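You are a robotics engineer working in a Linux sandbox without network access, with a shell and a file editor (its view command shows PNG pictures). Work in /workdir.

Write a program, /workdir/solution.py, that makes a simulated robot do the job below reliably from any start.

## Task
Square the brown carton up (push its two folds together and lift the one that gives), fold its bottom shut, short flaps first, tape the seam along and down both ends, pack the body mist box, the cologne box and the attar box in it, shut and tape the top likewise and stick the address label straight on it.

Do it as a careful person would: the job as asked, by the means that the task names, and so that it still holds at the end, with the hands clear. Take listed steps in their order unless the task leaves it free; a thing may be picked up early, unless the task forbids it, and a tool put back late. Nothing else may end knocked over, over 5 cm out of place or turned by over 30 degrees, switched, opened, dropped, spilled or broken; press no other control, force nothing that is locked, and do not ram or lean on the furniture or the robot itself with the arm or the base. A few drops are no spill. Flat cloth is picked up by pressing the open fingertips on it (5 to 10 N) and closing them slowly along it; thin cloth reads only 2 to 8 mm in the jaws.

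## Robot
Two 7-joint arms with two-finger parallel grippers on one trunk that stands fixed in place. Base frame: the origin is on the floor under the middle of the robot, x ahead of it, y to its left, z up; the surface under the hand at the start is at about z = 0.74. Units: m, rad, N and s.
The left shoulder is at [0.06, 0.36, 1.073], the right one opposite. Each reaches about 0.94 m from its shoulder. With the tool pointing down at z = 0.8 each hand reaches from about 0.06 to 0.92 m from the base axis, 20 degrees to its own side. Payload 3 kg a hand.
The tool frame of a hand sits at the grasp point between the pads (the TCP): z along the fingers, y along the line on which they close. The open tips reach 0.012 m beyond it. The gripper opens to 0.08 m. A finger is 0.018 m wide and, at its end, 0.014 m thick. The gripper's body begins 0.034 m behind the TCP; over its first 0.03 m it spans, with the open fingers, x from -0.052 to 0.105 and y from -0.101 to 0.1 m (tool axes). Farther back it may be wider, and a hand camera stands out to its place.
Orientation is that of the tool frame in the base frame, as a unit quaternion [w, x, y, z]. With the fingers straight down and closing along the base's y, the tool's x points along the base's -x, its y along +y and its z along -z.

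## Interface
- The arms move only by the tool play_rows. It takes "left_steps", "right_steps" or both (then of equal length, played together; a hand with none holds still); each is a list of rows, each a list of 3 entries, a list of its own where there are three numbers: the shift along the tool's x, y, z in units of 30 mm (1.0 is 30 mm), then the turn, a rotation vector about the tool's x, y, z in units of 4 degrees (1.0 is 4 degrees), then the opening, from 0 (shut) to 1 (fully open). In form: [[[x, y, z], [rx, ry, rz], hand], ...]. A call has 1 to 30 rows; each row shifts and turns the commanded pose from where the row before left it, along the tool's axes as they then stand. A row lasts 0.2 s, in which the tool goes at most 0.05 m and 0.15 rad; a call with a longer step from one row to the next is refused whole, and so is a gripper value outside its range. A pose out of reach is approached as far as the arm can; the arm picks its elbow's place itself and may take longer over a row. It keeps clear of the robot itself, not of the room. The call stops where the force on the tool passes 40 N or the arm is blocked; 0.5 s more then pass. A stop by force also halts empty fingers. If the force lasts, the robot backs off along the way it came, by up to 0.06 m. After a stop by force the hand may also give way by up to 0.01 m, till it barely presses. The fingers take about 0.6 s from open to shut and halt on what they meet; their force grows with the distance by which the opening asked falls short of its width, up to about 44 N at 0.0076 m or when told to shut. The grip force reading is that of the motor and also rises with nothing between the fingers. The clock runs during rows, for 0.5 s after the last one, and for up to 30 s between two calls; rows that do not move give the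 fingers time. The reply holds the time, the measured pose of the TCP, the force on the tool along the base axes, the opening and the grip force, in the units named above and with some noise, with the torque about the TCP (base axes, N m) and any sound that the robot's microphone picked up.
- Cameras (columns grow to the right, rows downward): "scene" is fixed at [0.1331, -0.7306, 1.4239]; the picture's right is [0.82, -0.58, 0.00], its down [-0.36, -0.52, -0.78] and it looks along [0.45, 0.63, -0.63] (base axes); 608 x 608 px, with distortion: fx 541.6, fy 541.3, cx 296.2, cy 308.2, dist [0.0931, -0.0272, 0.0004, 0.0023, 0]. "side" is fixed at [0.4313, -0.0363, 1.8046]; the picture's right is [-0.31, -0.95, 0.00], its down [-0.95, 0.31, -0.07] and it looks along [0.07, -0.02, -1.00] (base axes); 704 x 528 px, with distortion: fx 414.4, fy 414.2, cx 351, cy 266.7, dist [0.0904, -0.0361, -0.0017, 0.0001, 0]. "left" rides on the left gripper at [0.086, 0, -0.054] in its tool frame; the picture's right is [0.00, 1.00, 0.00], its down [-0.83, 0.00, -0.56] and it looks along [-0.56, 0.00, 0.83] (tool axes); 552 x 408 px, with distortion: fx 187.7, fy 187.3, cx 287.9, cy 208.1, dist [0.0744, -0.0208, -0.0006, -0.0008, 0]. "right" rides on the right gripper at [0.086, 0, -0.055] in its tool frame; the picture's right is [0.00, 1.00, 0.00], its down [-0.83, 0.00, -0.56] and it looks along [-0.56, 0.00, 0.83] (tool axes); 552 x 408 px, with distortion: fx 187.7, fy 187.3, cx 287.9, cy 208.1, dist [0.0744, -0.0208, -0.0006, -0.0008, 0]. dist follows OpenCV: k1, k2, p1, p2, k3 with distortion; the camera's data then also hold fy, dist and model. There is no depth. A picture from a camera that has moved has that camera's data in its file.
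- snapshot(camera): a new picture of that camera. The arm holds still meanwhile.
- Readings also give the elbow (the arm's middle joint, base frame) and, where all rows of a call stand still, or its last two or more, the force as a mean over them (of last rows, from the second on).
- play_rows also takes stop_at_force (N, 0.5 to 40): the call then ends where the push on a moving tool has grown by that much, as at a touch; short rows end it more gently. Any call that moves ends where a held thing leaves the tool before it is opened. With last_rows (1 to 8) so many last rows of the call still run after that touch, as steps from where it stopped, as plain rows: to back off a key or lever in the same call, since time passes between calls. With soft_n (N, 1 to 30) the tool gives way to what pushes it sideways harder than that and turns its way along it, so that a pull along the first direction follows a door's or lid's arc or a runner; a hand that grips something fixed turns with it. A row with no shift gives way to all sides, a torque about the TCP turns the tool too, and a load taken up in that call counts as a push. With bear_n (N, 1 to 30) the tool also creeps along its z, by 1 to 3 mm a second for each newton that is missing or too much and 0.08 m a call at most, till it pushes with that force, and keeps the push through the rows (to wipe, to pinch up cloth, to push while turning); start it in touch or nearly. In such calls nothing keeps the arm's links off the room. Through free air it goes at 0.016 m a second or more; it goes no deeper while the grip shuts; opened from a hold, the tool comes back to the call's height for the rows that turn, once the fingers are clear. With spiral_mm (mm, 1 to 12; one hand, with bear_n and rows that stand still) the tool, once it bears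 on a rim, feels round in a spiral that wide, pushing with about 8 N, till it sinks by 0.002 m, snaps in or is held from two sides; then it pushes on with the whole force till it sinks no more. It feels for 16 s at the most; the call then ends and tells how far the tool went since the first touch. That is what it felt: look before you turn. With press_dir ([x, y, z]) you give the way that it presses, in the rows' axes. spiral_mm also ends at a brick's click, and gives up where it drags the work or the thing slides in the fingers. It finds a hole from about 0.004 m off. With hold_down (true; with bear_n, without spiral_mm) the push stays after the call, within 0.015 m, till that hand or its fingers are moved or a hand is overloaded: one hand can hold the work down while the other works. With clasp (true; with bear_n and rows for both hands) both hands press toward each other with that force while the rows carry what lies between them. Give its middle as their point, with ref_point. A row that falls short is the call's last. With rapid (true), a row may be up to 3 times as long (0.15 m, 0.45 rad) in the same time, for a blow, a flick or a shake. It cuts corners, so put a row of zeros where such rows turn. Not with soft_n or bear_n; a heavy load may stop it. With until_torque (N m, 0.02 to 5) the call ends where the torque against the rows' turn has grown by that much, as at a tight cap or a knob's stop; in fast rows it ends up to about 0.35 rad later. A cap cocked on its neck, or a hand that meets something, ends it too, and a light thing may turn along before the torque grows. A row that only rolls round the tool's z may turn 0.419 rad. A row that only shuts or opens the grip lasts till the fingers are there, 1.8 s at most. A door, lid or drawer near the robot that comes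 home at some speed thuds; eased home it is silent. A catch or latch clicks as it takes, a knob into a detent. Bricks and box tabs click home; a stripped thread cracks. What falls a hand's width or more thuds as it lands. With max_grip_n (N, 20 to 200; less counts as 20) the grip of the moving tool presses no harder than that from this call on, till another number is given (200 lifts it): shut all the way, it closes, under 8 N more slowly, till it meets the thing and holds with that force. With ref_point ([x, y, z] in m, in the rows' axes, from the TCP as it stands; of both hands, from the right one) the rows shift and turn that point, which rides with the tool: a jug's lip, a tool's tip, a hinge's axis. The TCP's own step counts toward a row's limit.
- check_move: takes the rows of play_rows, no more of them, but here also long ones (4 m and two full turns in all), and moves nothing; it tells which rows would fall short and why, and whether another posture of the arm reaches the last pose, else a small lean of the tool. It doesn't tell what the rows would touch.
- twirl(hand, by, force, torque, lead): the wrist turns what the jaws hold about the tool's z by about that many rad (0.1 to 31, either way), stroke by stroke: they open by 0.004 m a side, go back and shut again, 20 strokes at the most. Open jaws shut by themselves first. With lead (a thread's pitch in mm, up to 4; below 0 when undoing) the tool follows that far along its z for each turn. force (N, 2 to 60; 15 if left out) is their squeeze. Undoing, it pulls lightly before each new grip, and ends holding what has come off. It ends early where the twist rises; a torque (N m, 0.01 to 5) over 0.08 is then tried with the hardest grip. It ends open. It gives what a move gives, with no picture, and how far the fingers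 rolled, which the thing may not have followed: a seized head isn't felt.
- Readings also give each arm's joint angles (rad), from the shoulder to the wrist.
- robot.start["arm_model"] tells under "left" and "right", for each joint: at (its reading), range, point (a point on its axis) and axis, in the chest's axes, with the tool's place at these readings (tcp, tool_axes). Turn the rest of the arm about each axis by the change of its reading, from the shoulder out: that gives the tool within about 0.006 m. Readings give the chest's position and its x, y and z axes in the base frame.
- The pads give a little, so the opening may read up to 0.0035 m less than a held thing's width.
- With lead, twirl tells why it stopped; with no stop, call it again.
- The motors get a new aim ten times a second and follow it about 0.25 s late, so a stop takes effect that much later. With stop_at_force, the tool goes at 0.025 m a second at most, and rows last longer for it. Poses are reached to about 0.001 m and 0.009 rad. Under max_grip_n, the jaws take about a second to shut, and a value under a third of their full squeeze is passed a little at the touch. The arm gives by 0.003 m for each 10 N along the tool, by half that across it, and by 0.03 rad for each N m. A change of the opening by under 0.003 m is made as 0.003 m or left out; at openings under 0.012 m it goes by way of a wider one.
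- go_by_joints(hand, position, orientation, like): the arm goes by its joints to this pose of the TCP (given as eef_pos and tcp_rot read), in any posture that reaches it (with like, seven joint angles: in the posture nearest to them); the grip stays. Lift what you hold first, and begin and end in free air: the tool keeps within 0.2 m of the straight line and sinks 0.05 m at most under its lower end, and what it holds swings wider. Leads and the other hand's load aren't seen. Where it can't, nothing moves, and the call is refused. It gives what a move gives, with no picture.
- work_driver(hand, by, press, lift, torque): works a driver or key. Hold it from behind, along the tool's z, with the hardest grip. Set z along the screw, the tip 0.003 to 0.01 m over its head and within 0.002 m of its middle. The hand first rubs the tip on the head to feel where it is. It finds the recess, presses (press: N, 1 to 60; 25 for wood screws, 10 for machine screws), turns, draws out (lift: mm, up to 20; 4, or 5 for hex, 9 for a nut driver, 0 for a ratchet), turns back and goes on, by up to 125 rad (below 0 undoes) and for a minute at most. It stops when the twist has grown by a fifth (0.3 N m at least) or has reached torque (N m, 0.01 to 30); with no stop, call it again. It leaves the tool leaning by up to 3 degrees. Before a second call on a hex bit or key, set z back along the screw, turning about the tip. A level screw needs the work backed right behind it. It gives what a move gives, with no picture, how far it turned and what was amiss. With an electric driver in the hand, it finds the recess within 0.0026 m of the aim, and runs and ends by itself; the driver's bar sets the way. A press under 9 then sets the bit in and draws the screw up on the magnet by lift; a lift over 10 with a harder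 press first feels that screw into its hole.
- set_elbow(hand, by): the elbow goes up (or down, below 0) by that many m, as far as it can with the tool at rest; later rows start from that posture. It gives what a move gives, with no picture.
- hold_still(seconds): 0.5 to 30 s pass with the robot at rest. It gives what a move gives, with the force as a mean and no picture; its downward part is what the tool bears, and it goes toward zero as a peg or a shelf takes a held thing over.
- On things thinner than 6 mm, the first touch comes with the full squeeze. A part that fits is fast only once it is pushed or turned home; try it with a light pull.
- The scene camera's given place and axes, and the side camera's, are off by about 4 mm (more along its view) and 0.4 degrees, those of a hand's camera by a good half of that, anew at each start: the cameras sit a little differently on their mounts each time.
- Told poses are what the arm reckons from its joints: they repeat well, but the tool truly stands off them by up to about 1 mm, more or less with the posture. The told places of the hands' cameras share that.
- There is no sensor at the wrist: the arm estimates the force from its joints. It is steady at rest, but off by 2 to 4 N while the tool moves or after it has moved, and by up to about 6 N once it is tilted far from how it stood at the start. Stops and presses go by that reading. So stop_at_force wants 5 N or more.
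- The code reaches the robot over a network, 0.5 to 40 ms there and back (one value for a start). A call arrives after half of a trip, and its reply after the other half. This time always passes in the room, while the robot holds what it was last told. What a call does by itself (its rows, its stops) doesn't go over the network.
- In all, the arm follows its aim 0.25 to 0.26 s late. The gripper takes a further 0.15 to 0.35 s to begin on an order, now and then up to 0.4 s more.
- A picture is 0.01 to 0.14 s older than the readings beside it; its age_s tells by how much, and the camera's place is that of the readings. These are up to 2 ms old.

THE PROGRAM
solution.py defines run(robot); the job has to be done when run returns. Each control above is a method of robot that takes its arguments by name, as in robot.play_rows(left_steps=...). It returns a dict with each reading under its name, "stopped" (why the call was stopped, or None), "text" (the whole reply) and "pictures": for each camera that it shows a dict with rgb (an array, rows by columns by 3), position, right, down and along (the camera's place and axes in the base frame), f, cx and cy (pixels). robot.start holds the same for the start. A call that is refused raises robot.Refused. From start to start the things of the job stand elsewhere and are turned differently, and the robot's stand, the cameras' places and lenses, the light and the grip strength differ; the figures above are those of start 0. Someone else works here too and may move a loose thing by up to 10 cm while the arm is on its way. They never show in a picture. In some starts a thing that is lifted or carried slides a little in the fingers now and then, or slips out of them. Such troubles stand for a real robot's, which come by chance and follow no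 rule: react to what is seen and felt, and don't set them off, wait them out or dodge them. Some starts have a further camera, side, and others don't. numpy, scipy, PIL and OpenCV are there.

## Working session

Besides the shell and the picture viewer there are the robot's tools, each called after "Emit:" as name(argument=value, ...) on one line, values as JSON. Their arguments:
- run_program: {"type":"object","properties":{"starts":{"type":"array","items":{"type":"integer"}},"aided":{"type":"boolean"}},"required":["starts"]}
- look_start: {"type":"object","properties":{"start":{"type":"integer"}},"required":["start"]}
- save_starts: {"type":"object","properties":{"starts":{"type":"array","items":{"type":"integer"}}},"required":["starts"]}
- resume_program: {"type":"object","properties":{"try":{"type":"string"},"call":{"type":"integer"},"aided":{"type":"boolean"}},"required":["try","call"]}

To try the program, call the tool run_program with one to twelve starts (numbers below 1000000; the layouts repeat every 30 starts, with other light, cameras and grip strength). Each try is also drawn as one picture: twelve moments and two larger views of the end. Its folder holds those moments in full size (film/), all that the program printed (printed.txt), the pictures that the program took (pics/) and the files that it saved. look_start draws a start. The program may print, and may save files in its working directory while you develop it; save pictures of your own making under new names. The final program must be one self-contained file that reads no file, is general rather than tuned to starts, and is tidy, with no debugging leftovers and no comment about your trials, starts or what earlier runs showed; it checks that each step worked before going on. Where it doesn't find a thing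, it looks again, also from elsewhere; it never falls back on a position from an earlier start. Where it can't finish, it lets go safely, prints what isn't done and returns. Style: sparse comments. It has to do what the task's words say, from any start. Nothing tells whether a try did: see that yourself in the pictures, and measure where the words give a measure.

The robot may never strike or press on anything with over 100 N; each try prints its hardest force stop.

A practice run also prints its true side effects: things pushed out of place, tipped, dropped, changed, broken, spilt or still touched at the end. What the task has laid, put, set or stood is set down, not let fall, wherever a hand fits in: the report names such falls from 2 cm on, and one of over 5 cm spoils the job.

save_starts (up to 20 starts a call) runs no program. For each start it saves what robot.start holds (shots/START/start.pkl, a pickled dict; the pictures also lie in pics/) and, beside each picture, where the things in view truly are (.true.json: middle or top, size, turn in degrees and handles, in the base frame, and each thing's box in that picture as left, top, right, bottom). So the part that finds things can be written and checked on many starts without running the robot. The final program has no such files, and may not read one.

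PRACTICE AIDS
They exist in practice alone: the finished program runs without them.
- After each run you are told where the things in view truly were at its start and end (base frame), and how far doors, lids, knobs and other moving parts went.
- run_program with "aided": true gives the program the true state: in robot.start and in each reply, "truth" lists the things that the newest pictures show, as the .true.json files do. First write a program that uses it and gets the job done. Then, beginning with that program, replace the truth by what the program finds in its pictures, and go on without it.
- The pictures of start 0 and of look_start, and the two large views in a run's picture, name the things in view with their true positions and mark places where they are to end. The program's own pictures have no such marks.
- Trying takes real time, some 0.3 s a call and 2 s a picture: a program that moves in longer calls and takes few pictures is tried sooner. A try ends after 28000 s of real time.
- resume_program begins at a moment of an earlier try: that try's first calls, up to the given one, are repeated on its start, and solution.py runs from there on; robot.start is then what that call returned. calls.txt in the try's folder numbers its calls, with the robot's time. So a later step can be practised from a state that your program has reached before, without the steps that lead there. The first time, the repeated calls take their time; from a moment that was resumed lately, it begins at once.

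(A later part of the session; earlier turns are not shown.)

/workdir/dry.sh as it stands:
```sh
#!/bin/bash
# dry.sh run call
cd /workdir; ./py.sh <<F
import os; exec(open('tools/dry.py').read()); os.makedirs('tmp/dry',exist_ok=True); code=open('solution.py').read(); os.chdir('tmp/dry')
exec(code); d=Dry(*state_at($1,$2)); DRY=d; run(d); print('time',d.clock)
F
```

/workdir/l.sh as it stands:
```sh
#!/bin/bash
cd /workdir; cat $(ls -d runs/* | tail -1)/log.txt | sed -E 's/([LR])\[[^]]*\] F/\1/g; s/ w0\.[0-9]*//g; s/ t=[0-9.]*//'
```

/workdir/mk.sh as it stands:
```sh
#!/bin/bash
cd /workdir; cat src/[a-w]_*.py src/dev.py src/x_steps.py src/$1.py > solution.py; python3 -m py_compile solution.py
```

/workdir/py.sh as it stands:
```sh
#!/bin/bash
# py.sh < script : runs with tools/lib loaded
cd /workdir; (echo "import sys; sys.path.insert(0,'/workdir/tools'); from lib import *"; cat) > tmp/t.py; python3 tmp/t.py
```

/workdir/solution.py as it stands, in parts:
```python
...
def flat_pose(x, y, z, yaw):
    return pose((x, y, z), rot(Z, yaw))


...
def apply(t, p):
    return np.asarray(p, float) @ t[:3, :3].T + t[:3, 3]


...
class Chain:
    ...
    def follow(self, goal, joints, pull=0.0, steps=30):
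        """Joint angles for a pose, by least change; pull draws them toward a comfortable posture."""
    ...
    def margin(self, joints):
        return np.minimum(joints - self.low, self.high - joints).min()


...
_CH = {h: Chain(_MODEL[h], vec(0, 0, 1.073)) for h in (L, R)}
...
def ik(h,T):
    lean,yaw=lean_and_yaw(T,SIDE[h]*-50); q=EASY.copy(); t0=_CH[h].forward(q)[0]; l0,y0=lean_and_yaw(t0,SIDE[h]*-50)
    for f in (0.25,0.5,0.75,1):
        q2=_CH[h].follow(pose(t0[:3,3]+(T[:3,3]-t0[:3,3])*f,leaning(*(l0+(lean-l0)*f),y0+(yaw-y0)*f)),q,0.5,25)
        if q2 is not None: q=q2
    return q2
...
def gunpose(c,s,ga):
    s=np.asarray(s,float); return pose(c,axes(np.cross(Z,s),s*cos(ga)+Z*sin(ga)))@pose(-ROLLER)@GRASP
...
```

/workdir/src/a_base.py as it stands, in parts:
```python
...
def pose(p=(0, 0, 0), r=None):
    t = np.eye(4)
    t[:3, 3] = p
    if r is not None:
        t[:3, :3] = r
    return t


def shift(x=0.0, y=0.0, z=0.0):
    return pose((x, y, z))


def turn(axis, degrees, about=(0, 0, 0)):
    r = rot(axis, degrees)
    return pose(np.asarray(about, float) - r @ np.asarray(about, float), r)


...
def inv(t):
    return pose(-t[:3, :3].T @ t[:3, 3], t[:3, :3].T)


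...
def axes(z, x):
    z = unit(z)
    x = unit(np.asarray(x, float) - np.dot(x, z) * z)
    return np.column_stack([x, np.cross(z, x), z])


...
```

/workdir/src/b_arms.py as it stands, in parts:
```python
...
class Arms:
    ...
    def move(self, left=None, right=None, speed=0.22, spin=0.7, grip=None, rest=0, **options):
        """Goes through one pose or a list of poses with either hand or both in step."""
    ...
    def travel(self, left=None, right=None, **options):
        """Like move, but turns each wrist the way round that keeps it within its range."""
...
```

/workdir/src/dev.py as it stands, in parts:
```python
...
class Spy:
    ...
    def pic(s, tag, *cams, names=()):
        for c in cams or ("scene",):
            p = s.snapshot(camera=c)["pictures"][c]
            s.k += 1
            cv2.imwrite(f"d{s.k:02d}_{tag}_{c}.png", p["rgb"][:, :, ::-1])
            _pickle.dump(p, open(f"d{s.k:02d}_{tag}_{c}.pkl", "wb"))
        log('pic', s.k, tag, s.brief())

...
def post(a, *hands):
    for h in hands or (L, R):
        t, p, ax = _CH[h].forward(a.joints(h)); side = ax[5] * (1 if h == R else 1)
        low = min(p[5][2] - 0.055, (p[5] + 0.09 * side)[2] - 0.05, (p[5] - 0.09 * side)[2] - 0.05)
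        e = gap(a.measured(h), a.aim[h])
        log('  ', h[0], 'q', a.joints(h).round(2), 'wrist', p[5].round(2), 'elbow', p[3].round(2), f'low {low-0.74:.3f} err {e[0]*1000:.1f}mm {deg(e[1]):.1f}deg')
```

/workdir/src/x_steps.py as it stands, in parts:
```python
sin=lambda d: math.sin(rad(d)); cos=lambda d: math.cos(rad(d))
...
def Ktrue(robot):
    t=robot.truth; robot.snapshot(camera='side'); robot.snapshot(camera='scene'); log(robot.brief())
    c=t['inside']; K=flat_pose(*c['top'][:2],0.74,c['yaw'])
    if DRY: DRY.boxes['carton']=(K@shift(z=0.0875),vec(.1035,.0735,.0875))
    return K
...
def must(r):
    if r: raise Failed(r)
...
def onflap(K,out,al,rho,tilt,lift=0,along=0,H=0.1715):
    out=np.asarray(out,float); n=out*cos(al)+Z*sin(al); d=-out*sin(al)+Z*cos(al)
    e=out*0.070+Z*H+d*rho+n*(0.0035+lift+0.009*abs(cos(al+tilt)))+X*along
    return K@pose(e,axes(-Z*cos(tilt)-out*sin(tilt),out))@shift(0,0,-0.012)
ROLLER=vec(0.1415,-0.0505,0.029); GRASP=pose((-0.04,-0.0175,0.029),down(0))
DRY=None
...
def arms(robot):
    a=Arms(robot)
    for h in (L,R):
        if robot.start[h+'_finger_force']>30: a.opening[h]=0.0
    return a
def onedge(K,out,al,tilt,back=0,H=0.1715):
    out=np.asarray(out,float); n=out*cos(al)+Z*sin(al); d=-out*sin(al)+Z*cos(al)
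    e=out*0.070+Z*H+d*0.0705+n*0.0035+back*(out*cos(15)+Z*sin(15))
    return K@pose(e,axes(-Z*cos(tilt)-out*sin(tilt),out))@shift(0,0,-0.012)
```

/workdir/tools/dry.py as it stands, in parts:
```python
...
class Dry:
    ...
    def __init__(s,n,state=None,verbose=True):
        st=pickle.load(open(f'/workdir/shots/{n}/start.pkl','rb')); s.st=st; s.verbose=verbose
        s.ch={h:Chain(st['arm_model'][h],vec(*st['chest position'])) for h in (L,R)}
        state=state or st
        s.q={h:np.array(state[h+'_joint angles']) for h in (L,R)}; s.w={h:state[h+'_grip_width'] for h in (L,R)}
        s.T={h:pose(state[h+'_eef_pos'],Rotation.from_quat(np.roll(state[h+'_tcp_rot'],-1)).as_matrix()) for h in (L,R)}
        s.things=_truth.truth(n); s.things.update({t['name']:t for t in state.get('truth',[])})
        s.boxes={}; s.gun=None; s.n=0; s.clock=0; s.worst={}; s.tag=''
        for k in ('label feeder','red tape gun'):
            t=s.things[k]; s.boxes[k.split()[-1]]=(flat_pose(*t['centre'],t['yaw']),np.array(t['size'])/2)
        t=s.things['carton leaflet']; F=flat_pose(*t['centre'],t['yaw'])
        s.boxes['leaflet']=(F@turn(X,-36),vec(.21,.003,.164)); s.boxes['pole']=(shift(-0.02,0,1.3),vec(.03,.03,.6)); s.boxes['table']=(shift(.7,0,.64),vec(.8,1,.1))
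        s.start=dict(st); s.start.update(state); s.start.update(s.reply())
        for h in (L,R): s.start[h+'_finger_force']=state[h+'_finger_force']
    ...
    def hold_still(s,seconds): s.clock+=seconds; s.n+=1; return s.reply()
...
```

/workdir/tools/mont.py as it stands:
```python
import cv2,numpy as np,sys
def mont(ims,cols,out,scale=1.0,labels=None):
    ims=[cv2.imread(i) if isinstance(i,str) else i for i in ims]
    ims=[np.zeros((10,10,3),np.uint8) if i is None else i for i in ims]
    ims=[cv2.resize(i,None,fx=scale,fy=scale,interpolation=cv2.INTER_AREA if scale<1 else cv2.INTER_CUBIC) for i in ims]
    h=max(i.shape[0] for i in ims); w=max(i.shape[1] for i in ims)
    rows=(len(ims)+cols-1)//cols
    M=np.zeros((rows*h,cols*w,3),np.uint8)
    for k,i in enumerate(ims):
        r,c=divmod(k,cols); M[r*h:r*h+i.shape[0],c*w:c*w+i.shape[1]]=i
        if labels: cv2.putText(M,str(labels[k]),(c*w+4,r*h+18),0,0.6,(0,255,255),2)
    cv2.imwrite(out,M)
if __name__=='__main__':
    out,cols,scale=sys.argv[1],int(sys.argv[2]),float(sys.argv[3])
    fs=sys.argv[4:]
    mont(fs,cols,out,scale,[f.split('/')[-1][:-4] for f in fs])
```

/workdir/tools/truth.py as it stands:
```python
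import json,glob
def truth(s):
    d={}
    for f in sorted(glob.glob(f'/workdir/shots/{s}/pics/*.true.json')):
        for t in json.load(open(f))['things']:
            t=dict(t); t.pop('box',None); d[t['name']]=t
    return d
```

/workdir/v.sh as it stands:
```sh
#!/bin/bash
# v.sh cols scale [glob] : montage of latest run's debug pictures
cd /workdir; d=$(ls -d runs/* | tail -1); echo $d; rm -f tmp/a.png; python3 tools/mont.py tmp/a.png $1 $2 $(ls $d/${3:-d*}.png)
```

```bash
cd /workdir && sed -i 's/shift(-0.02,0,1.3)/shift(-0.168,0,1.3)/' tools/dry.py && ./py.sh <<'E'
exec(open('tools/dry.py').read())
import os; os.chdir('tmp/dry'); exec(open('/workdir/solution.py').read())
ch=_CH[R]
def sim(Px,Py,psi,H,g1=-65,g2=-142):
    K=flat_pose(Px,Py,0.74,psi)
    g=lambda u,w,ga: gunpose(apply(K,(u,0,H+w)),K[:3,0],ga)
    q0=ik(R,g(0,0.01,-100))
    if q0 is None: return -9,0
    out=[]
    for path in ([(-0.06,0.01,-80),(-0.112,0.01,g1),(-0.135,-0.05,g1)],[(0.05,0.01,-120),(0.112,0.01,g2),(0.112,-0.06,g2),(0.13,-0.06,-115)]):
        q=q0; m=9
        for p in path:
            q=ch.follow(g(*p),q,steps=60)
            if q is None: m=-1; break
            m=min(m,ch.margin(q),q[3]-0.47)
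        out.append(m)
    return out
for Px in (0.37,0.5,0.66):
  for Py in (0.1,0,-0.1,-0.2):
    print(Px,Py,' | '.join('%d: %.1f %.1f'%(psi,*np.minimum(sim(Px,Py,psi,0.175),sim(Px,Py,psi,0.108))) for psi in (160,180,200,220,240)))
for n in range(30):
    t=_truth.truth(n); f=lambda k: '(%.2f,%.2f,%d)'%(*t[k]['centre'][:2],t[k]['yaw']) if k in t else '-'
    print(n,'C',f('brown carton'),'lab',f('address label'),'leaf',f('carton leaflet'),'gun',f('red tape gun'),'B',f('body mist box'),f('cologne box'),f('attar box'))
E
```

```text
0.37 0.1 160: 0.4 -1.0 | 180: 0.8 -1.0 | 200: 0.7 -1.0 | 220: 0.4 0.2 | 240: -1.0 0.5
0.37 0 160: 0.4 -1.0 | 180: 0.7 -1.0 | 200: 0.8 -1.0 | 220: 0.6 0.1 | 240: 0.4 0.5
0.37 -0.1 160: 0.3 -1.0 | 180: 0.6 -1.0 | 200: 0.8 -1.0 | 220: 0.7 0.1 | 240: 0.7 0.5
0.37 -0.2 160: -9.0 0.0 | 180: 0.6 -1.0 | 200: 0.8 -1.0 | 220: 0.8 0.3 | 240: 0.8 0.6
0.5 0.1 160: 0.6 -1.0 | 180: 0.7 0.3 | 200: -1.0 0.3 | 220: -1.0 0.5 | 240: -1.0 0.9
0.5 0 160: 0.8 -1.0 | 180: 0.7 0.0 | 200: 0.4 0.1 | 220: -1.0 0.5 | 240: -1.0 0.9
0.5 -0.1 160: 0.7 -1.0 | 180: 0.7 -1.0 | 200: 0.6 0.1 | 220: -1.0 0.5 | 240: -1.0 0.8
0.5 -0.2 160: 0.7 -1.0 | 180: 0.7 -1.0 | 200: 0.6 0.2 | 220: 0.3 0.6 | 240: -1.0 0.7
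0.66 0.1 160: 0.1 0.2 | 180: -1.0 0.6 | 200: -1.0 0.7 | 220: -1.0 1.0 | 240: -9.0 0.0
0.66 0 160: 0.5 0.3 | 180: -1.0 0.4 | 200: -1.0 0.6 | 220: -1.0 1.0 | 240: -9.0 0.0
0.66 -0.1 160: 0.6 0.3 | 180: -1.0 0.3 | 200: -1.0 0.6 | 220: -1.0 1.0 | 240: -9.0 0.0
0.66 -0.2 160: 0.5 0.2 | 180: -1.0 0.3 | 200: -1.0 0.7 | 220: -1.0 0.9 | 240: -9.0 0.0
0 C (0.50,-0.15,-76) lab (0.64,-0.09,-77) leaf - gun (0.47,-0.48,13) B (0.41,0.09,-33) (0.67,0.14,-73) (0.53,0.05,152)
1 C (0.41,-0.25,-35) lab (0.62,0.01,-113) leaf - gun (0.59,-0.63,-15) B (0.38,-0.01,167) (0.50,-0.01,86) (0.36,0.16,63)
2 C (0.42,-0.19,-108) lab (0.59,-0.01,-90) leaf - gun - B (0.28,0.06,-126) (0.48,0.13,-32) (0.58,0.12,5)
3 C (0.40,-0.14,-90) lab (0.59,-0.01,-90) leaf (0.84,-0.33,-90) gun - B (0.29,0.04,-79) (0.56,0.11,125) (0.42,0.21,-43)
4 C (0.49,-0.21,-82) lab (0.61,0.03,-112) leaf - gun - B (0.39,0.17,-53) (0.43,0.03,114) (0.60,0.15,-88)
5 C (0.41,-0.05,-93) lab (0.56,0.06,-76) leaf (0.80,-0.12,-89) gun - B (0.34,0.32,100) (0.38,0.17,66) (0.60,0.27,-42)
6 C (0.49,-0.24,-90) lab (0.69,-0.11,-90) leaf - gun (0.55,-0.66,10) B (0.56,-0.05,-161) (0.64,0.08,-140) (0.37,0.04,-153)
7 C (0.37,-0.23,-66) lab (0.60,-0.04,-88) leaf - gun (0.55,-0.64,15) B (0.27,-0.05,-86) (0.40,0.02,-27) (0.44,0.18,-83)
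8 C (0.49,-0.09,-90) lab (0.69,0.04,-90) leaf - gun - B (0.39,0.10,-72) (0.60,0.15,178) (0.45,0.23,-26)
9 C - lab (0.79,-0.08,-78) leaf - gun - B (0.53,0.01,166) (0.73,0.09,-5) (0.53,0.22,161)
10 C (0.41,-0.16,-75) lab (0.64,-0.06,-102) leaf - gun (0.53,-0.57,-10) B (0.41,-0.00,-92) (0.59,0.10,40) (0.43,0.11,-41)
11 C (0.42,-0.12,-95) lab (0.64,0.04,-90) leaf (0.89,-0.28,-90) gun (0.50,-0.51,10) B (0.35,0.10,69) (0.52,0.06,87) (0.38,0.22,108)
12 C (0.36,-0.12,-92) lab (0.56,-0.08,-84) leaf (0.80,-0.26,-89) gun (0.49,-0.50,-6) B (0.31,0.09,-124) (0.47,0.12,-6) (0.60,0.21,97)
13 C (0.45,-0.11,-93) lab (0.62,-0.05,-107) leaf - gun - B (0.37,0.10,26) (0.48,0.10,171) (0.41,0.23,61)
14 C (0.48,-0.08,-96) lab (0.62,0.12,-64) leaf - gun - B (0.33,0.15,177) (0.48,0.12,-125) (0.47,0.29,69)
15 C (0.41,-0.14,-108) lab (0.60,-0.00,-88) leaf (0.88,-0.30,-93) gun (0.49,-0.46,19) B (0.32,0.15,-119) (0.44,0.12,179) (0.41,0.28,40)
16 C (0.43,-0.14,-70) lab (0.65,-0.13,-113) leaf - gun - B (0.41,0.19,35) (0.57,0.05,125) (0.62,0.18,25)
17 C - lab (0.57,-0.13,-72) leaf - gun - B (0.50,0.03,53) (0.40,0.03,-13) (0.43,0.24,57)
18 C (0.46,-0.15,-85) lab (0.59,0.00,-86) leaf (0.75,-0.32,-83) gun (0.46,-0.49,0) B (0.37,0.13,-145) (0.51,0.10,21) (0.32,0.29,-84)
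19 C (0.42,-0.16,-92) lab (0.55,0.03,-105) leaf - gun - B (0.38,0.17,-93) (0.42,0.06,131) (0.60,0.17,-103)
20 C (0.40,-0.18,-87) lab (0.66,-0.17,-99) leaf - gun - B (0.38,0.01,175) (0.56,0.02,-87) (0.53,0.16,-67)
21 C (0.45,-0.16,-51) lab (0.67,0.08,-53) leaf - gun - B (0.53,0.21,75) (0.55,0.05,-66) (0.41,0.20,153)
22 C (0.40,-0.10,-78) lab (0.64,0.03,-81) leaf (0.84,-0.29,-82) gun (0.54,-0.48,2) B (0.45,0.16,-51) (0.59,0.18,-90) (0.31,0.08,-91)
23 C - lab (0.63,0.03,-61) leaf - gun - B (0.34,0.11,32) (0.50,0.03,-38) (0.44,0.26,-176)
24 C (0.43,-0.18,-104) lab (0.61,-0.09,-70) leaf - gun - B (0.35,0.04,-152) (0.57,0.08,153) (0.36,0.16,115)
25 C (0.45,-0.10,-66) lab (0.64,0.03,-50) leaf - gun - B (0.38,0.07,-92) (0.37,0.17,127) (0.50,0.19,-136)
26 C (0.66,-0.21,-102) lab (0.86,-0.07,-80) leaf - gun - B (0.61,0.05,-56) (0.77,0.07,-84) (0.67,0.18,-170)
27 C (0.42,-0.18,-66) lab (0.63,0.03,-118) leaf (0.87,-0.38,-86) gun - B (0.48,0.16,-20) (0.36,0.19,-170) (0.49,0.02,97)
28 C (0.58,-0.22,-106) lab (0.76,-0.01,-102) leaf - gun - B (0.64,-0.03,97) (0.59,0.17,45) (0.46,0.04,43)
29 C (0.49,-0.19,-90) lab (0.69,-0.06,-90) leaf - gun - B (0.43,-0.02,74) (0.57,-0.02,150) (0.44,0.15,40)
```

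```bash
cd /workdir
cat > src/x1.py <<'E'
def run(robot):
    robot=Spy(robot); a=arms(robot); K=Ktrue(robot); post(a)
    if DRY: DRY.gun=inv(GRASP); del DRY.boxes['gun']
    must(a.move([shift(z=0.04)@a.aim[L],shift(z=0.04)@onedge(K,-Y,0,40,0.02),onedge(K,-Y,0,40,0.012)])); post(a,L)
    for al in (0,30,45,60,75,88): must(a.move(onedge(K,-Y,al,40-al*0.2),speed=0.03,rest=2))
    a.last=robot.hold_still(seconds=3)
    must(a.move([onedge(K,-Y,al,25) for al in (70,55,40)],speed=0.06,rest=2))
    must(a.move(shift(z=0.04)@a.aim[L])); K=Ktrue(robot)
    hold=lambda w,u=0.03: K@pose((u,0,0.175+0.012+w),axes(-Z,X-Y))@turn(Y,-15,(0,0,0.012))
    must(a.travel(hold(0.08),grip={L:0.045})); must(a.move(hold(0.01),speed=0.05,rest=2))
    for w in (0.003,0,-0.003,-0.005): must(a.move(hold(w),speed=0.03,rest=2))
    g=lambda u,w,ga: gunpose(apply(K,(u,0,0.175+w)),K[:3,0],ga)
    must(a.travel(None,g(-0.1,0.05,-90)@shift(z=-0.17))); must(a.move(None,g(-0.15,0.0,-75)@shift(z=-0.07))); must(a.move(None,g(-0.13,-0.05,-65),speed=0.1,rest=2)); post(a)
    robot.pic('pre','scene','left')
    for u in (-0.118,-0.115,-0.112,-0.109,-0.106,-0.103): must(a.move(None,g(u,-0.05,-65),speed=0.02,rest=2))
    for w in (-0.03,-0.01,0): must(a.move(None,g(-0.103,w,-65),speed=0.03,rest=2))
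    robot.pic('wall','scene','left')
    for u,w in ((-0.102,0.004),(-0.09,0.006),(-0.07,0.006)): must(a.move(None,g(u,w,-65),speed=0.02,rest=2))
    robot.pic('top','scene','left')
E
./mk.sh x1; ./dry.sh 24 82;  cat tmp/dry/log.txt | grep ' q ' | tail -2
```

```text
#3   l.q4=0.06
#4   l.q4=0.09
#23   r.GUN-carton=16
#26   r.GUN-carton=4
#27   r.GUN-carton=1
#28   r.GUN-carton=-2
#29   r.GUN-carton=-5
#30   r.GUN-carton=-8
#31   r.GUN-carton=-11
#32   r.GUN-carton=-11
#33   r.GUN-carton=-11
#34   r.GUN-carton=-10
#37   r.GUN-carton=-6
#38   r.GUN-carton=-4
#39   r.GUN-carton=-4
time 49.40000000000001
   l q [-0.96 -0.29  1.97  2.41  0.05  0.51  1.12] wrist [0.26 0.01 1.11] elbow [0.05 0.22 1.37] low 0.301 err 0.0mm 0.0deg
   r q [0.33 0.94 0.29 1.22 1.16 1.8  1.44] wrist [ 0.65 -0.04  1.06] elbow [ 0.34 -0.24  1.2 ] low 0.197 err 0.0mm 0.0deg
```

Emit:
resume_program(try="024_start12", call=82, aided=true)

```text
start 12: the program ran to its end; ended at 213 s after 41 calls; force stops 0; side effects: wk carton back bottom is still touched; wk carton front bottom is still touched; wk gun is still touched; picture: runs/025_start12/film.png
truly, at the start (base frame, m): brown carton middle [0.358, -0.123, 0.742], turned -92.0 degrees; body mist box middle [0.31, 0.092, 0.758], turned -124.0 degrees; brown carton inside top [0.313, -0.121, 0.813], turned -92.0 degrees; cologne box middle [0.472, 0.125, 0.758], turned -6.0 degrees; attar box middle [0.6, 0.212, 0.758], turned 97.0 degrees; address label middle [0.556, -0.081, 0.815], turned -84.0 degrees; carton leaflet middle [0.803, -0.255, 0.873], turned -89.0 degrees; brown carton back top flap middle [0.438, -0.266, 0.751], turned to 0.0 degrees (shut 90.0, open 0.0); red tape gun middle [0.492, -0.5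, 0.769], turned -6.0 degrees; label feeder middle [0.599, -0.076, 0.777], turned -84.0 degrees; brown carton back wall middle [0.352, -0.262, 0.751], turned to 178.0 degrees (shut 90.0, open 0.0); brown carton front top flap middle [0.444, -0.126, 0.742], turned to 0.0 degrees (shut 90.0, open 0.0); brown carton left top flap middle [0.441, -0.096, 0.748], turned to 0.0 degrees (shut 90.0, open 0.0); brown carton left wall middle [0.359, -0.092, 0.748], turned to 2.0 degrees (shut 90.0, open 0.0); brown carton back bottom flap middle [0.266, -0.259, 0.751], turned to 0.0 degrees (shut 90.0, open 0.0)
truly, at the end (base frame, m): brown carton middle [0.337, -0.006, 0.861], turned -127.0 degrees; body mist box middle [0.76, 0.1, 0.758], turned -90.0 degrees; brown carton inside top [0.395, -0.049, 0.906], turned -127.0 degrees; cologne box middle [0.76, 0.199, 0.758], turned 90.0 degrees; attar box middle [0.76, 0.3, 0.758], turned 90.0 degrees; address label middle [0.556, -0.081, 0.815], turned -84.0 degrees; brown carton right bottom flap middle [0.355, -0.103, 0.908], turned to 90.0 degrees (shut 90.0, open 0.0); brown carton front bottom flap middle [0.366, -0.028, 0.912], turned to 90.3 degrees (shut 90.0, open 0.0); brown carton back bottom flap middle [0.423, -0.073, 0.911], turned to 90.3 degrees (shut 90.0, open 0.0); red tape gun middle [0.495, 0.097, 1.03], turned -129.0 degrees; brown carton right wall middle [0.333, -0.131, 0.861], turned to 89.2 degrees (shut 90.0, open 0.0); brown carton back wall middle [0.451, -0.094, 0.861], turned to 90.8 degrees (shut 90.0, open 0.0); brown carton right top flap middle [0.332, -0.131, 0.779], turned to -0.0 degrees (shut 90.0, open 0.0); brown carton front top flap middle [0.338, -0.006, 0.775], turned to 1.8 degrees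 (shut 90.0, open 0.0); brown carton back top flap middle [0.446, -0.09, 0.775], turned to 9.5 degrees (shut 90.0, open 0.0); label feeder middle [0.599, -0.076, 0.777], turned -84.0 degrees
truly, parts that move: brown carton back top flap turns from 90 (shut) to 0 (open) degrees: 0 at the start, -0.2 to 17.2 on the way, 9.5 at the end; brown carton back wall turns from 90 (shut) to 0 (open) degrees: 178 at the start, 90.6 to 178 on the way, 90.8 at the end; brown carton front top flap turns from 90 (shut) to 0 (open) degrees: 0 at the start, -3.3 to 4.7 on the way, 1.8 at the end; brown carton left top flap turns from 90 (shut) to 0 (open) degrees: 0 at the start, 0 to 0 on the way, -0 at the end; brown carton left wall turns from 90 (shut) to 0 (open) degrees: 2 at the start, 2 to 89.4 on the way, 89.2 at the end; brown carton back bottom flap turns from 90 (shut) to 0 (open) degrees: 0 at the start, 0 to 90.3 on the way, 90.3 at the end; brown carton right bottom flap turns from 90 (shut) to 0 (open) degrees: 81.6 at the start, 81.6 to 95 on the way, 90 at the end; brown carton left bottom flap turns from 90 (shut) to 0 (open) degrees: 78.1 at the start, 78.1 to 95.5 on the way, 90 at the end
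```

```bash
cd /workdir; ./l.sh && ./v.sh 3 0.8
```

```text
   l q [ 0.35 -0.37  0.64  2.72  0.26  0.31  0.12] wrist [0.22 0.1  1.16] elbow [-0.01  0.33  1.39] low 0.367 err 0.0mm 0.0deg
   r q [-0.28 -0.31 -0.09  2.55 -0.04  0.9  -0.32] wrist [ 0.37 -0.48  1.23] elbow [ 0.04 -0.36  1.4 ] low 0.430 err 0.0mm 0.0deg
#3 L[-1.0,0.7,0.2] 
   l q [ 0.42 -0.41  0.72  2.97  0.42 -0.14  0.09] wrist [0.16 0.15 1.1 ] elbow [-0.03  0.34  1.39] low 0.303 err 0.7mm 0.3deg
#4 L[-1.6,1.1,-0.2] | carton=[0.327,0.005,0.861]y-128t90
#5 L[-1.2,3.3,12.6] | bb=49 fb=17 carton=[0.339,-0.004,0.861]y-128t91 ft=-3
#6 L[-0.8,0.1,8.4] | fb=39 lb=86 rb=87 carton=[0.333,0.0,0.861]y-128t90 ft=1 rw=89
#7 L[-1.3,0.6,4.9] | fb=56 lb=88 carton=[0.332,0.001,0.861]y-128t90 ft=3
#8 L[-1.4,0.0,5.8] | fb=74 lb=89 rb=88 carton=[0.331,0.002,0.861]y-128t90
#9 L[-0.4,-0.4,4.4] | fb=88 lb=90 rb=90 carton=[0.332,0.002,0.861]y-128t90
#10 L[-0.5,-0.5,4.0] R[-1.1,0.8,-3.7] 
#11 L[-0.5,0.5,-0.2] | fb=49 lb=88 rb=87 carton=[0.331,0.003,0.861]y-128t90 ft=2
#12 L[-1.2,1.5,-0.2] | gun=[0.492,-0.497,1.019]y-2t0

#15 L[-1.0,0.0,-0.2] | gun=[0.492,-0.498,1.019]y-2t0
#16 L[-1.2,-0.3,8.4] | bb=80 fb=73 lb=89 rb=89 carton=[0.338,-0.005,0.861]y-127t90
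#17 L[0.9,-0.1,9.9] | bb=86 fb=83 rb=90
#18 L[-0.4,0.2,10.5] | bb=89 fb=88 lb=90 carton=[0.337,-0.005,0.861]y-127t90
#19 L[-2.5,1.1,14.7] | bb=90 fb=90
#20 L[-1.8,1.7,19.9] | carton=[0.338,-0.005,0.861]y-127t90
#21 R[-0.3,0.7,-4.8] | gun=[0.614,-0.028,1.109]y117t90
#22 R[2.4,1.1,-3.6] | gun=[0.588,0.102,1.041]y-130t90
#23 R[1.4,1.6,-3.6] | gun=[0.533,0.145,0.974]y-129t90
   l q [-0.89 -0.36  1.91  2.38  0.18  0.55  1.02] wrist [ 0.26 -0.01  1.12] elbow [0.04 0.21 1.36] low 0.305 err 5.8mm 0.1deg
   r q [0.3  0.95 0.31 1.21 1.14 1.8  1.44] wrist [ 0.65 -0.04  1.06] elbow [ 0.34 -0.25  1.19] low 0.196 err 1.1mm 0.3deg
pic 2 pre 
#26 R[1.1,1.4,-2.5] | gun=[0.525,0.135,0.974]y-129t90
#27 R[1.8,1.9,-3.1] | gun=[0.524,0.134,0.974]y-129t90
#28 R[0.9,2.2,-4.1] | gun=[0.522,0.131,0.974]y-129t90
#29 R[3.2,5.6,-4.8] heard: rip | gun=[0.521,0.13,0.974]y-129t90
#30 R[4.8,8.0,-3.4] | gun=[0.52,0.128,0.975]y-129t90
#31 R[5.4,9.7,-3.0] | gun=[0.519,0.127,0.975]y-129t90
#32 R[4.0,6.7,-2.3] heard: rip | gun=[0.519,0.126,0.995]y-129t90
#33 R[3.8,7.5,-3.9] heard: rip | gun=[0.519,0.126,1.014]y-129t90
#34 R[5.0,7.7,-1.8] | gun=[0.519,0.126,1.025]y-129t90
pic 4 wall 
#37 R[1.6,5.0,-1.7] heard: rip | gun=[0.517,0.124,1.028]y-129t90
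#38 R[-0.7,1.9,1.5] | carton=[0.337,-0.006,0.861]y-127t90 gun=[0.507,0.112,1.03]y-129t90
#39 R[0.8,2.9,3.5] heard: rip | gun=[0.495,0.097,1.03]y-129t90
pic 6 top 
runs/025_start12
```

View /workdir/tmp/a.png

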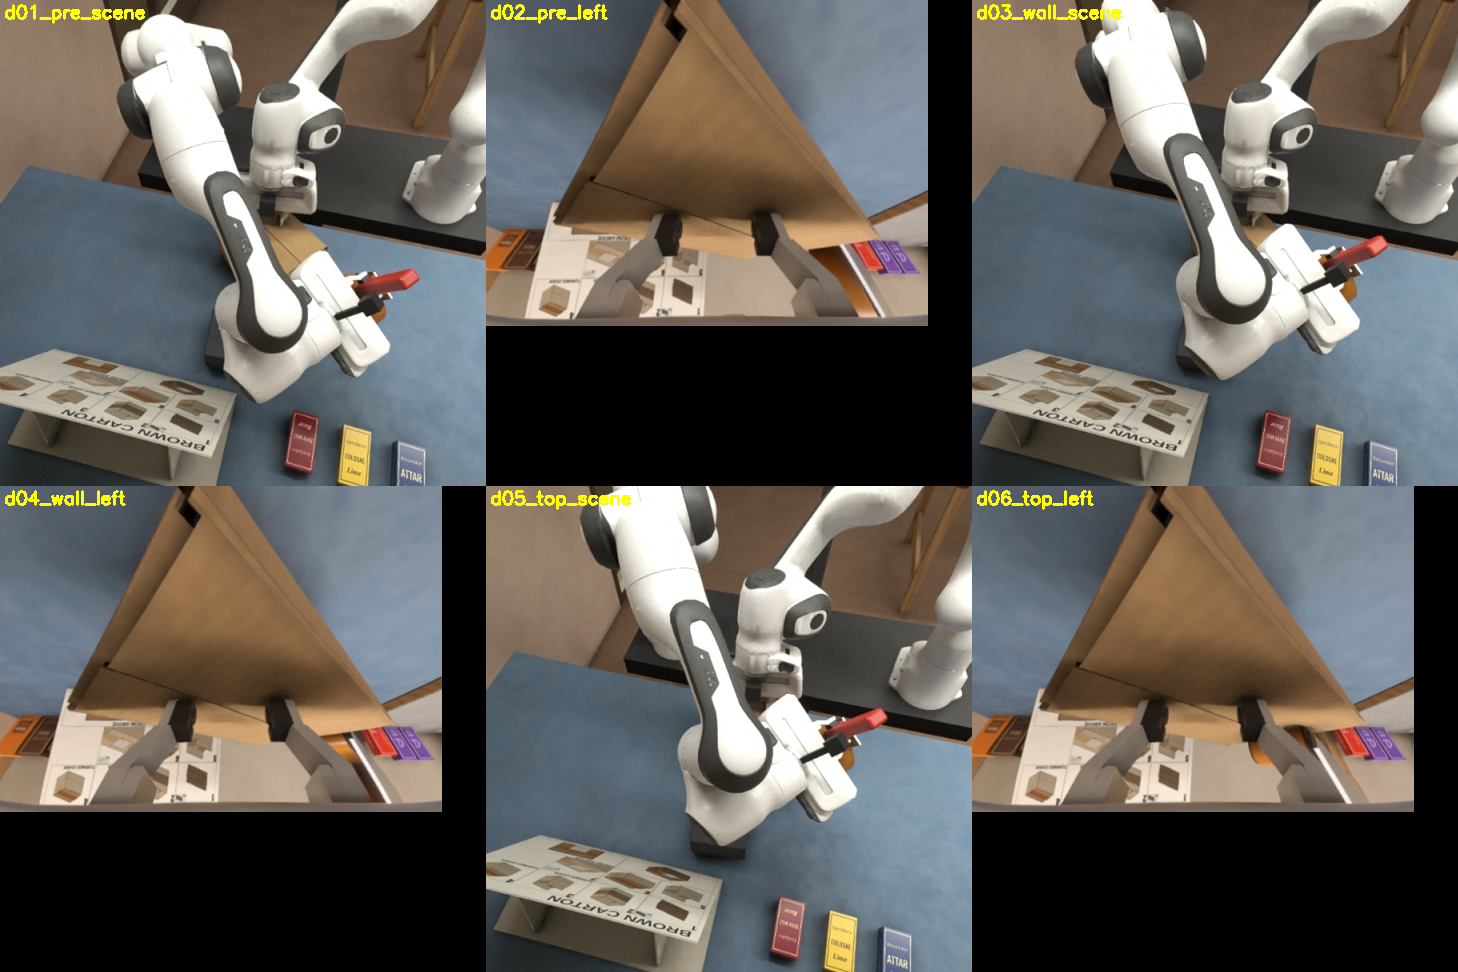

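```bash
cd /workdir
cat > src/x1.py <<'E'
def run(robot):
    robot=Spy(robot); a=arms(robot); K=flat_pose(0.394,-0.049,0.74,-127.5); post(a)
    if DRY: DRY.gun=inv(GRASP); del DRY.boxes['gun']; Ktrue(robot)
    g=lambda u,w,ga,v=0: gunpose(apply(K,(u,v,0.175+w)),K[:3,0],ga)
    must(a.move(None,g(-0.07,0.003,-65,-0.009),speed=0.02,rest=2))
    must(a.move(shift(z=0.04)@a.aim[L],speed=0.05,rest=2))
    B=lambda d: onflap(K,-Y,90,0.025,30,d,-0.02)
    must(a.travel(K@shift(0,-0.02,0)@inv(K)@B(0.05),grip={L:0.08})); robot.pic('a','left')
    for u,ga in ((-0.03,-85),(0.02,-115),(0.07,-142)): must(a.move(None,g(u,0.003,ga,-0.005),speed=0.05,spin=0.3,rest=2))
    robot.pic('b','left','scene')
    for d in (0.003,-0.005): must(a.move(B(d),speed=0.04,rest=2))
    for u,w in ((0.095,0.004),(0.106,0.002),(0.107,-0.01),(0.107,-0.03),(0.107,-0.06)): must(a.move(None,g(u,w,-142,-0.005),speed=0.03,rest=2))
    robot.pic('c','scene'); post(a)
    for ga in (-135,-130,-125,-120): must(a.move(None,g(0.107,-0.06,ga,-0.005),speed=0.03,spin=0.1,rest=2))
    for u,w in ((0.113,-0.06),(0.12,-0.06),(0.15,-0.06)): must(a.move(None,g(u,w,-120,-0.005),speed=0.03,rest=2))
    must(a.move(B(0.08),speed=0.04,rest=2))
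    robot.pic('d','scene','left','side')
E
./mk.sh x1; tail -3 runs/025_start12/calls.txt; ./dry.sh 25 121;  cat tmp/dry/log.txt | grep ' q ' | tail -2
```

```text
121 212.6 s play_rows
122 212.6 s snapshot
123 212.6 s snapshot
#3   r.GUN-carton=-7
#7   r.GUN-carton=-10 r.GUN-rear=18 r.GUN-finger=24
#8   r.GUN-carton=-13 r.GUN-rear=17
#9   r.GUN-carton=-11 r.GUN-rear=17
#14   r.GUN-carton=-6
#15   r.GUN-carton=-6
#16   r.GUN-carton=-6
#17   r.GUN-carton=-6
#18   r.GUN-carton=-6
#20   r.GUN-carton=-7
#21   r.GUN-carton=-10 r.GUN-body=24
#22   r.GUN-carton=-12 r.GUN-body=21
#23   r.GUN-carton=-14 r.GUN-body=21
#24   r.GUN-carton=-8 r.GUN-body=21
#25   r.GUN-carton=-1 r.GUN-body=21
#26   r.GUN-carton=16
time 42.3
   l q [-0.59 -0.15  1.5   2.78 -0.03 -0.13  0.33] wrist [0.24 0.13 1.06] elbow [0.07 0.27 1.39] low 0.258 err 0.0mm 0.0deg
   r q [-0.14  0.04  0.1   2.64  0.67  1.94 -0.63] wrist [ 0.4  -0.37  1.08] elbow [ 0.16 -0.37  1.39] low 0.263 err 0.0mm 0.0deg
```

Emit:
resume_program(try="025_start12", call=121, aided=true)

```text
start 12: the program crashed; ended at 222 s after 6 calls; force stops 1, the hardest at 42 N; side effects: wk gun is still touched; picture: runs/026_start12/film.png
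truly, at the start (base frame, m): brown carton middle [0.358, -0.123, 0.742], turned -92.0 degrees; body mist box middle [0.31, 0.092, 0.758], turned -124.0 degrees; brown carton inside top [0.313, -0.121, 0.813], turned -92.0 degrees; cologne box middle [0.472, 0.125, 0.758], turned -6.0 degrees; attar box middle [0.6, 0.212, 0.758], turned 97.0 degrees; address label middle [0.556, -0.081, 0.815], turned -84.0 degrees; carton leaflet middle [0.803, -0.255, 0.873], turned -89.0 degrees; brown carton back top flap middle [0.438, -0.266, 0.751], turned to 0.0 degrees (shut 90.0, open 0.0); red tape gun middle [0.492, -0.5, 0.769], turned -6.0 degrees; label feeder middle [0.599, -0.076, 0.777], turned -84.0 degrees; brown carton back wall middle [0.352, -0.262, 0.751], turned to 178.0 degrees (shut 90.0, open 0.0); brown carton front top flap middle [0.444, -0.126, 0.742], turned to 0.0 degrees (shut 90.0, open 0.0); brown carton left top flap middle [0.441, -0.096, 0.748], turned to 0.0 degrees (shut 90.0, open 0.0); brown carton left wall middle [0.359, -0.092, 0.748], turned to 2.0 degrees (shut 90.0, open 0.0); brown carton back bottom flap middle [0.266, -0.259, 0.751], turned to 0.0 degrees (shut 90.0, open 0.0)
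truly, at the end (base frame, m): brown carton middle [0.338, -0.006, 0.861], turned -127.0 degrees; body mist box middle [0.76, 0.1, 0.758], turned -90.0 degrees; brown carton inside top [0.395, -0.05, 0.906], turned -127.0 degrees; cologne box middle [0.76, 0.199, 0.758], turned 90.0 degrees; attar box middle [0.76, 0.3, 0.758], turned 90.0 degrees; address label middle [0.556, -0.081, 0.815], turned -84.0 degrees; red tape gun middle [0.422, -0.003, 1.07], turned 56.0 degrees; brown carton front bottom flap middle [0.367, -0.028, 0.912], turned to 90.4 degrees (shut 90.0, open 0.0); brown carton left bottom flap middle [0.435, 0.003, 0.908], turned to 90.0 degrees (shut 90.0, open 0.0); brown carton back bottom flap middle [0.423, -0.073, 0.912], turned to 90.3 degrees (shut 90.0, open 0.0); brown carton right bottom flap middle [0.355, -0.103, 0.908], turned to 90.0 degrees (shut 90.0, open 0.0); brown carton left wall middle [0.456, 0.031, 0.861], turned to 89.2 degrees (shut 90.0, open 0.0); brown carton right wall middle [0.334, -0.132, 0.861], turned to 89.2 degrees (shut 90.0, open 0.0); brown carton back wall middle [0.452, -0.094, 0.861], turned to 90.8 degrees (shut 90.0, open 0.0); brown carton front top flap middle [0.338, -0.007, 0.775], turned to 0.7 degrees (shut 90.0, open 0.0); brown carton left top flap middle [0.456, 0.031, 0.779], turned to -0.0 degrees (shut 90.0, open 0.0)
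truly, parts that move: brown carton back top flap turns from 90 (shut) to 0 (open) degrees: 0 at the start, 0 to 7.2 on the way, 6.8 at the end; brown carton back wall turns from 90 (shut) to 0 (open) degrees: 178 at the start, 90.8 to 178 on the way, 90.8 at the end; brown carton front top flap turns from 90 (shut) to 0 (open) degrees: 0 at the start, -3.3 to 2.9 on the way, 0.7 at the end; brown carton left top flap turns from 90 (shut) to 0 (open) degrees: 0 at the start, 0 to 0 on the way, -0 at the end; brown carton left wall turns from 90 (shut) to 0 (open) degrees: 2 at the start, 2 to 89.2 on the way, 89.2 at the end; brown carton back bottom flap turns from 90 (shut) to 0 (open) degrees: 0 at the start, 0 to 90.3 on the way, 90.3 at the end; brown carton front bottom flap turns from 90 (shut) to 0 (open) degrees: 1.3 at the start, 1.3 to 90.4 on the way, 90.4 at the end; brown carton left bottom flap turns from 90 (shut) to 0 (open) degrees: 84.8 at the start, 84.8 to 90 on the way, 90 at the end
Traceback (most recent call last):
  File "solution.py", line 438, in run
    for u,ga in ((-0.03,-85),(0.02,-115),(0.07,-142)): must(a.move(None,g(u,0.003,ga,-0.005),speed=0.05,spin=0.3,rest=2))
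                                                       ~~~~^^^^^^^^^^^^^^^^^^^^^^^^^^^^^^^^^^^^^^^^^^^^^^^^^^^^^^^^^^^^^^
  File "solution.py", line 398, in must
    if r: raise Failed(r)
          ^^^^^^^^^^^^^^^
<run_path>.Failed: stopped in row 6 (right hand): the force on the tool passed its limit at 42 N (the readings are from after the stop); the commanded pose is now the measured one
```

```bash
cd /workdir; ./l.sh | sed 's/gun=[^ ]*//' && ./v.sh 4 0.8
```

```text
   l q [-0.89 -0.36  1.91  2.38  0.18  0.55  1.02] wrist [ 0.26 -0.01  1.12] elbow [0.04 0.2  1.36] low 0.306 err 0.0mm 0.0deg
   r q [0.24 0.67 0.29 1.53 1.18 1.83 1.41] wrist [ 0.62 -0.09  1.12] elbow [ 0.3  -0.27  1.27] low 0.259 err 0.0mm 0.0deg
#1 R[1.4,3.2,8.7] | 
#2 L[-0.1,1.2,0.8] | 
#3 L[-0.2,0.3,-0.1] heard: rip 
pic 1 a 
#5 R[1.9,4.1,13.9] heard: rip | carton=[0.338,-0.006,0.861]y-127t90 
#6 R[-0.7,1.8,4.0] heard: rip stopped in row 6 (right hand): the force on the tool passed its limit at 42 N (the readings are from after the |  ft=1
runs/026_start12
```

View /workdir/tmp/a.png

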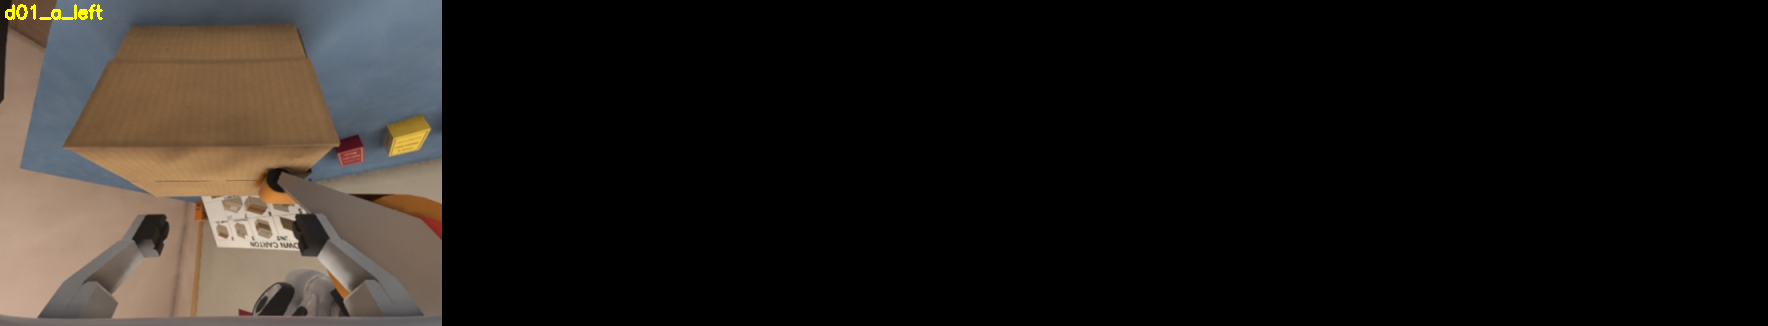

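```bash
cd /workdir && sed -i 's/ROLLER=vec(0.1415,-0.0505,0.029)/ROLLER=vec(0.1363,-0.0485,0.029)/' src/x_steps.py && cat >> src/x_steps.py <<'E'
def roll_on(K,H,u,w,na,ga,F,v=0):
    # surface point (u,w), inward normal angle na, gun angle ga, force F (negative: gap in mm)
    lever=0.179*sin(ga+10-na); d=0.014-(F*(0.00022+0.03*lever**2) if F>0 else F*0.001)
    return gunpose(apply(K,(u-d*cos(na),v,H+w-d*sin(na))),K[:3,0],ga)
E
cat > src/x1.py <<'E'
def run(robot):
    robot=Spy(robot); a=arms(robot); K=flat_pose(0.394,-0.049,0.74,-127.5); post(a)
    if DRY: DRY.gun=inv(GRASP); del DRY.boxes['gun']; Ktrue(robot)
    g=lambda *p,v=-0.005: roll_on(K,0.175,*p,v=v)
    must(a.move(None,g(-0.072,0,-90,-65,12,v=-0.009),speed=0.02,rest=2))
    must(a.move(shift(z=0.04)@a.aim[L],speed=0.05,rest=2))
    B=lambda d: onflap(K,-Y,90,0.025,30,d,-0.02)
    must(a.travel(K@shift(0,-0.02,0)@inv(K)@B(0.05),grip={L:0.08}))
    for u,ga in ((-0.04,-80),(-0.01,-100),(0.03,-120),(0.07,-142)): must(a.move(None,g(u,0,-90,ga,10),speed=0.05,spin=0.3,rest=2))
    robot.pic('b','left','scene')
    for d in (0.003,-0.005): must(a.move(B(d),speed=0.04,rest=2))
    for u,w,na in ((0.102,0,-90),(0.102,0,-135),(0.102,0,-180),(0.102,-0.03,-180),(0.102,-0.055,-180)): must(a.move(None,g(u,w,na,-142,7),speed=0.03,rest=2))
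    robot.pic('c','scene'); post(a)
    for ga in (-135,-130,-125,-120): must(a.move(None,g(0.102,-0.055,-180,ga,5),speed=0.03,spin=0.1,rest=2))
    for f in (-3,-10,-40): must(a.move(None,g(0.102,-0.055,-180,-120,f),speed=0.03,rest=2))
    must(a.move(B(0.08),speed=0.04,rest=2))
    robot.pic('d','scene','left','side')
E
./mk.sh x1
```

```text
(no output)
```

Emit:
resume_program(try="025_start12", call=121, aided=true)

```text
start 12: the program crashed; ended at 232 s after 11 calls; force stops 1, the hardest at 44 N; side effects: wk carton front bottom is still touched; wk gun is still touched; picture: runs/027_start12/film.png
truly, at the start (base frame, m): brown carton middle [0.358, -0.123, 0.742], turned -92.0 degrees; body mist box middle [0.31, 0.092, 0.758], turned -124.0 degrees; brown carton inside top [0.313, -0.121, 0.813], turned -92.0 degrees; cologne box middle [0.472, 0.125, 0.758], turned -6.0 degrees; attar box middle [0.6, 0.212, 0.758], turned 97.0 degrees; address label middle [0.556, -0.081, 0.815], turned -84.0 degrees; carton leaflet middle [0.803, -0.255, 0.873], turned -89.0 degrees; brown carton back top flap middle [0.438, -0.266, 0.751], turned to 0.0 degrees (shut 90.0, open 0.0); red tape gun middle [0.492, -0.5, 0.769], turned -6.0 degrees; label feeder middle [0.599, -0.076, 0.777], turned -84.0 degrees; brown carton back wall middle [0.352, -0.262, 0.751], turned to 178.0 degrees (shut 90.0, open 0.0); brown carton front top flap middle [0.444, -0.126, 0.742], turned to 0.0 degrees (shut 90.0, open 0.0); brown carton left top flap middle [0.441, -0.096, 0.748], turned to 0.0 degrees (shut 90.0, open 0.0); brown carton left wall middle [0.359, -0.092, 0.748], turned to 2.0 degrees (shut 90.0, open 0.0); brown carton back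 bottom flap middle [0.266, -0.259, 0.751], turned to 0.0 degrees (shut 90.0, open 0.0)
truly, at the end (base frame, m): brown carton middle [0.338, -0.006, 0.861], turned -127.0 degrees; body mist box middle [0.76, 0.1, 0.758], turned -90.0 degrees; brown carton inside top [0.395, -0.05, 0.906], turned -127.0 degrees; cologne box middle [0.76, 0.199, 0.758], turned 90.0 degrees; attar box middle [0.76, 0.3, 0.758], turned 90.0 degrees; address label middle [0.556, -0.081, 0.815], turned -84.0 degrees; brown carton front bottom flap middle [0.367, -0.028, 0.912], turned to 90.3 degrees (shut 90.0, open 0.0); red tape gun middle [0.3, -0.164, 1.044], turned 53.0 degrees; brown carton left bottom flap middle [0.435, 0.002, 0.908], turned to 90.0 degrees (shut 90.0, open 0.0); brown carton back bottom flap middle [0.423, -0.073, 0.911], turned to 90.3 degrees (shut 90.0, open 0.0); brown carton right bottom flap middle [0.355, -0.104, 0.908], turned to 90.0 degrees (shut 90.0, open 0.0); brown carton left wall middle [0.456, 0.031, 0.861], turned to 89.2 degrees (shut 90.0, open 0.0); brown carton back wall middle [0.452, -0.094, 0.861], turned to 90.8 degrees (shut 90.0, open 0.0); brown carton right wall middle [0.333, -0.132, 0.861], turned to 89.2 degrees (shut 90.0, open 0.0); brown carton front top flap middle [0.338, -0.007, 0.775], turned to 1.2 degrees (shut 90.0, open 0.0); brown carton left top flap middle [0.456, 0.031, 0.779], turned to -0.0 degrees (shut 90.0, open 0.0)
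truly, parts that move: brown carton back top flap turns from 90 (shut) to 0 (open) degrees: 0 at the start, 0 to 0 on the way, 0 at the end; brown carton back wall turns from 90 (shut) to 0 (open) degrees: 178 at the start, 90.8 to 178 on the way, 90.8 at the end; brown carton front top flap turns from 90 (shut) to 0 (open) degrees: 0 at the start, 0 to 2.1 on the way, 1.2 at the end; brown carton left top flap turns from 90 (shut) to 0 (open) degrees: 0 at the start, 0 to 0 on the way, -0 at the end; brown carton left wall turns from 90 (shut) to 0 (open) degrees: 2 at the start, 2 to 89.2 on the way, 89.2 at the end; brown carton back bottom flap turns from 90 (shut) to 0 (open) degrees: 0 at the start, 0 to 90.3 on the way, 90.3 at the end; brown carton right bottom flap turns from 90 (shut) to 0 (open) degrees: 90 at the start, 90 to 90 on the way, 90 at the end; brown carton front bottom flap turns from 90 (shut) to 0 (open) degrees: 90.3 at the start, 90.3 to 90.4 on the way, 90.3 at the end
Traceback (most recent call last):
  File "solution.py", line 444, in run
    for d in (0.003,-0.005): must(a.move(B(d),speed=0.04,rest=2))
                             ~~~~^^^^^^^^^^^^^^^^^^^^^^^^^^^^^^^^
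  File "solution.py", line 398, in must
    if r: raise Failed(r)
          ^^^^^^^^^^^^^^^
<run_path>.Failed: stopped in row 3 (left hand): the force on the tool passed its limit at 44 N (the readings are from after the stop); the commanded pose is now the measured one
```

```bash
cd /workdir; ./l.sh | sed 's/gun=[^ ]*//' && ./v.sh 3 0.8
```

```text
   l q [-0.89 -0.36  1.91  2.38  0.18  0.55  1.02] wrist [ 0.26 -0.01  1.12] elbow [0.04 0.2  1.36] low 0.306 err 0.0mm 0.0deg
   r q [0.24 0.67 0.29 1.53 1.18 1.83 1.41] wrist [ 0.62 -0.09  1.12] elbow [ 0.3  -0.27  1.27] low 0.259 err 0.0mm 0.0deg
#1 R[1.4,2.8,8.4] heard: rip | 
#2 L[-0.6,-0.1,-0.4] | 
#3 L[0.4,0.8,-0.6] | 
#4 R[-1.0,4.0,9.2] heard: rip | 
#5 R[2.0,2.0,17.5] heard: rip | carton=[0.338,-0.006,0.861]y-127t90  ft=1
#6 R[2.5,2.2,11.0] heard: rip | carton=[0.338,-0.007,0.861]y-127t90 
#7 R[1.5,3.1,5.4] heard: rip, rip | carton=[0.338,-0.006,0.861]y-127t90  ft=2
pic 2 b 
#10 L[-0.6,4.3,6.2] | carton=[0.338,-0.007,0.861]y-127t90 ft=1
#11 L[-0.8,1.4,3.8] stopped in row 3 (left hand): the force on the tool passed its limit at 44 N (the readings are from after the  | carton=[0.338,-0.006,0.861]y-127t90 
runs/027_start12
```

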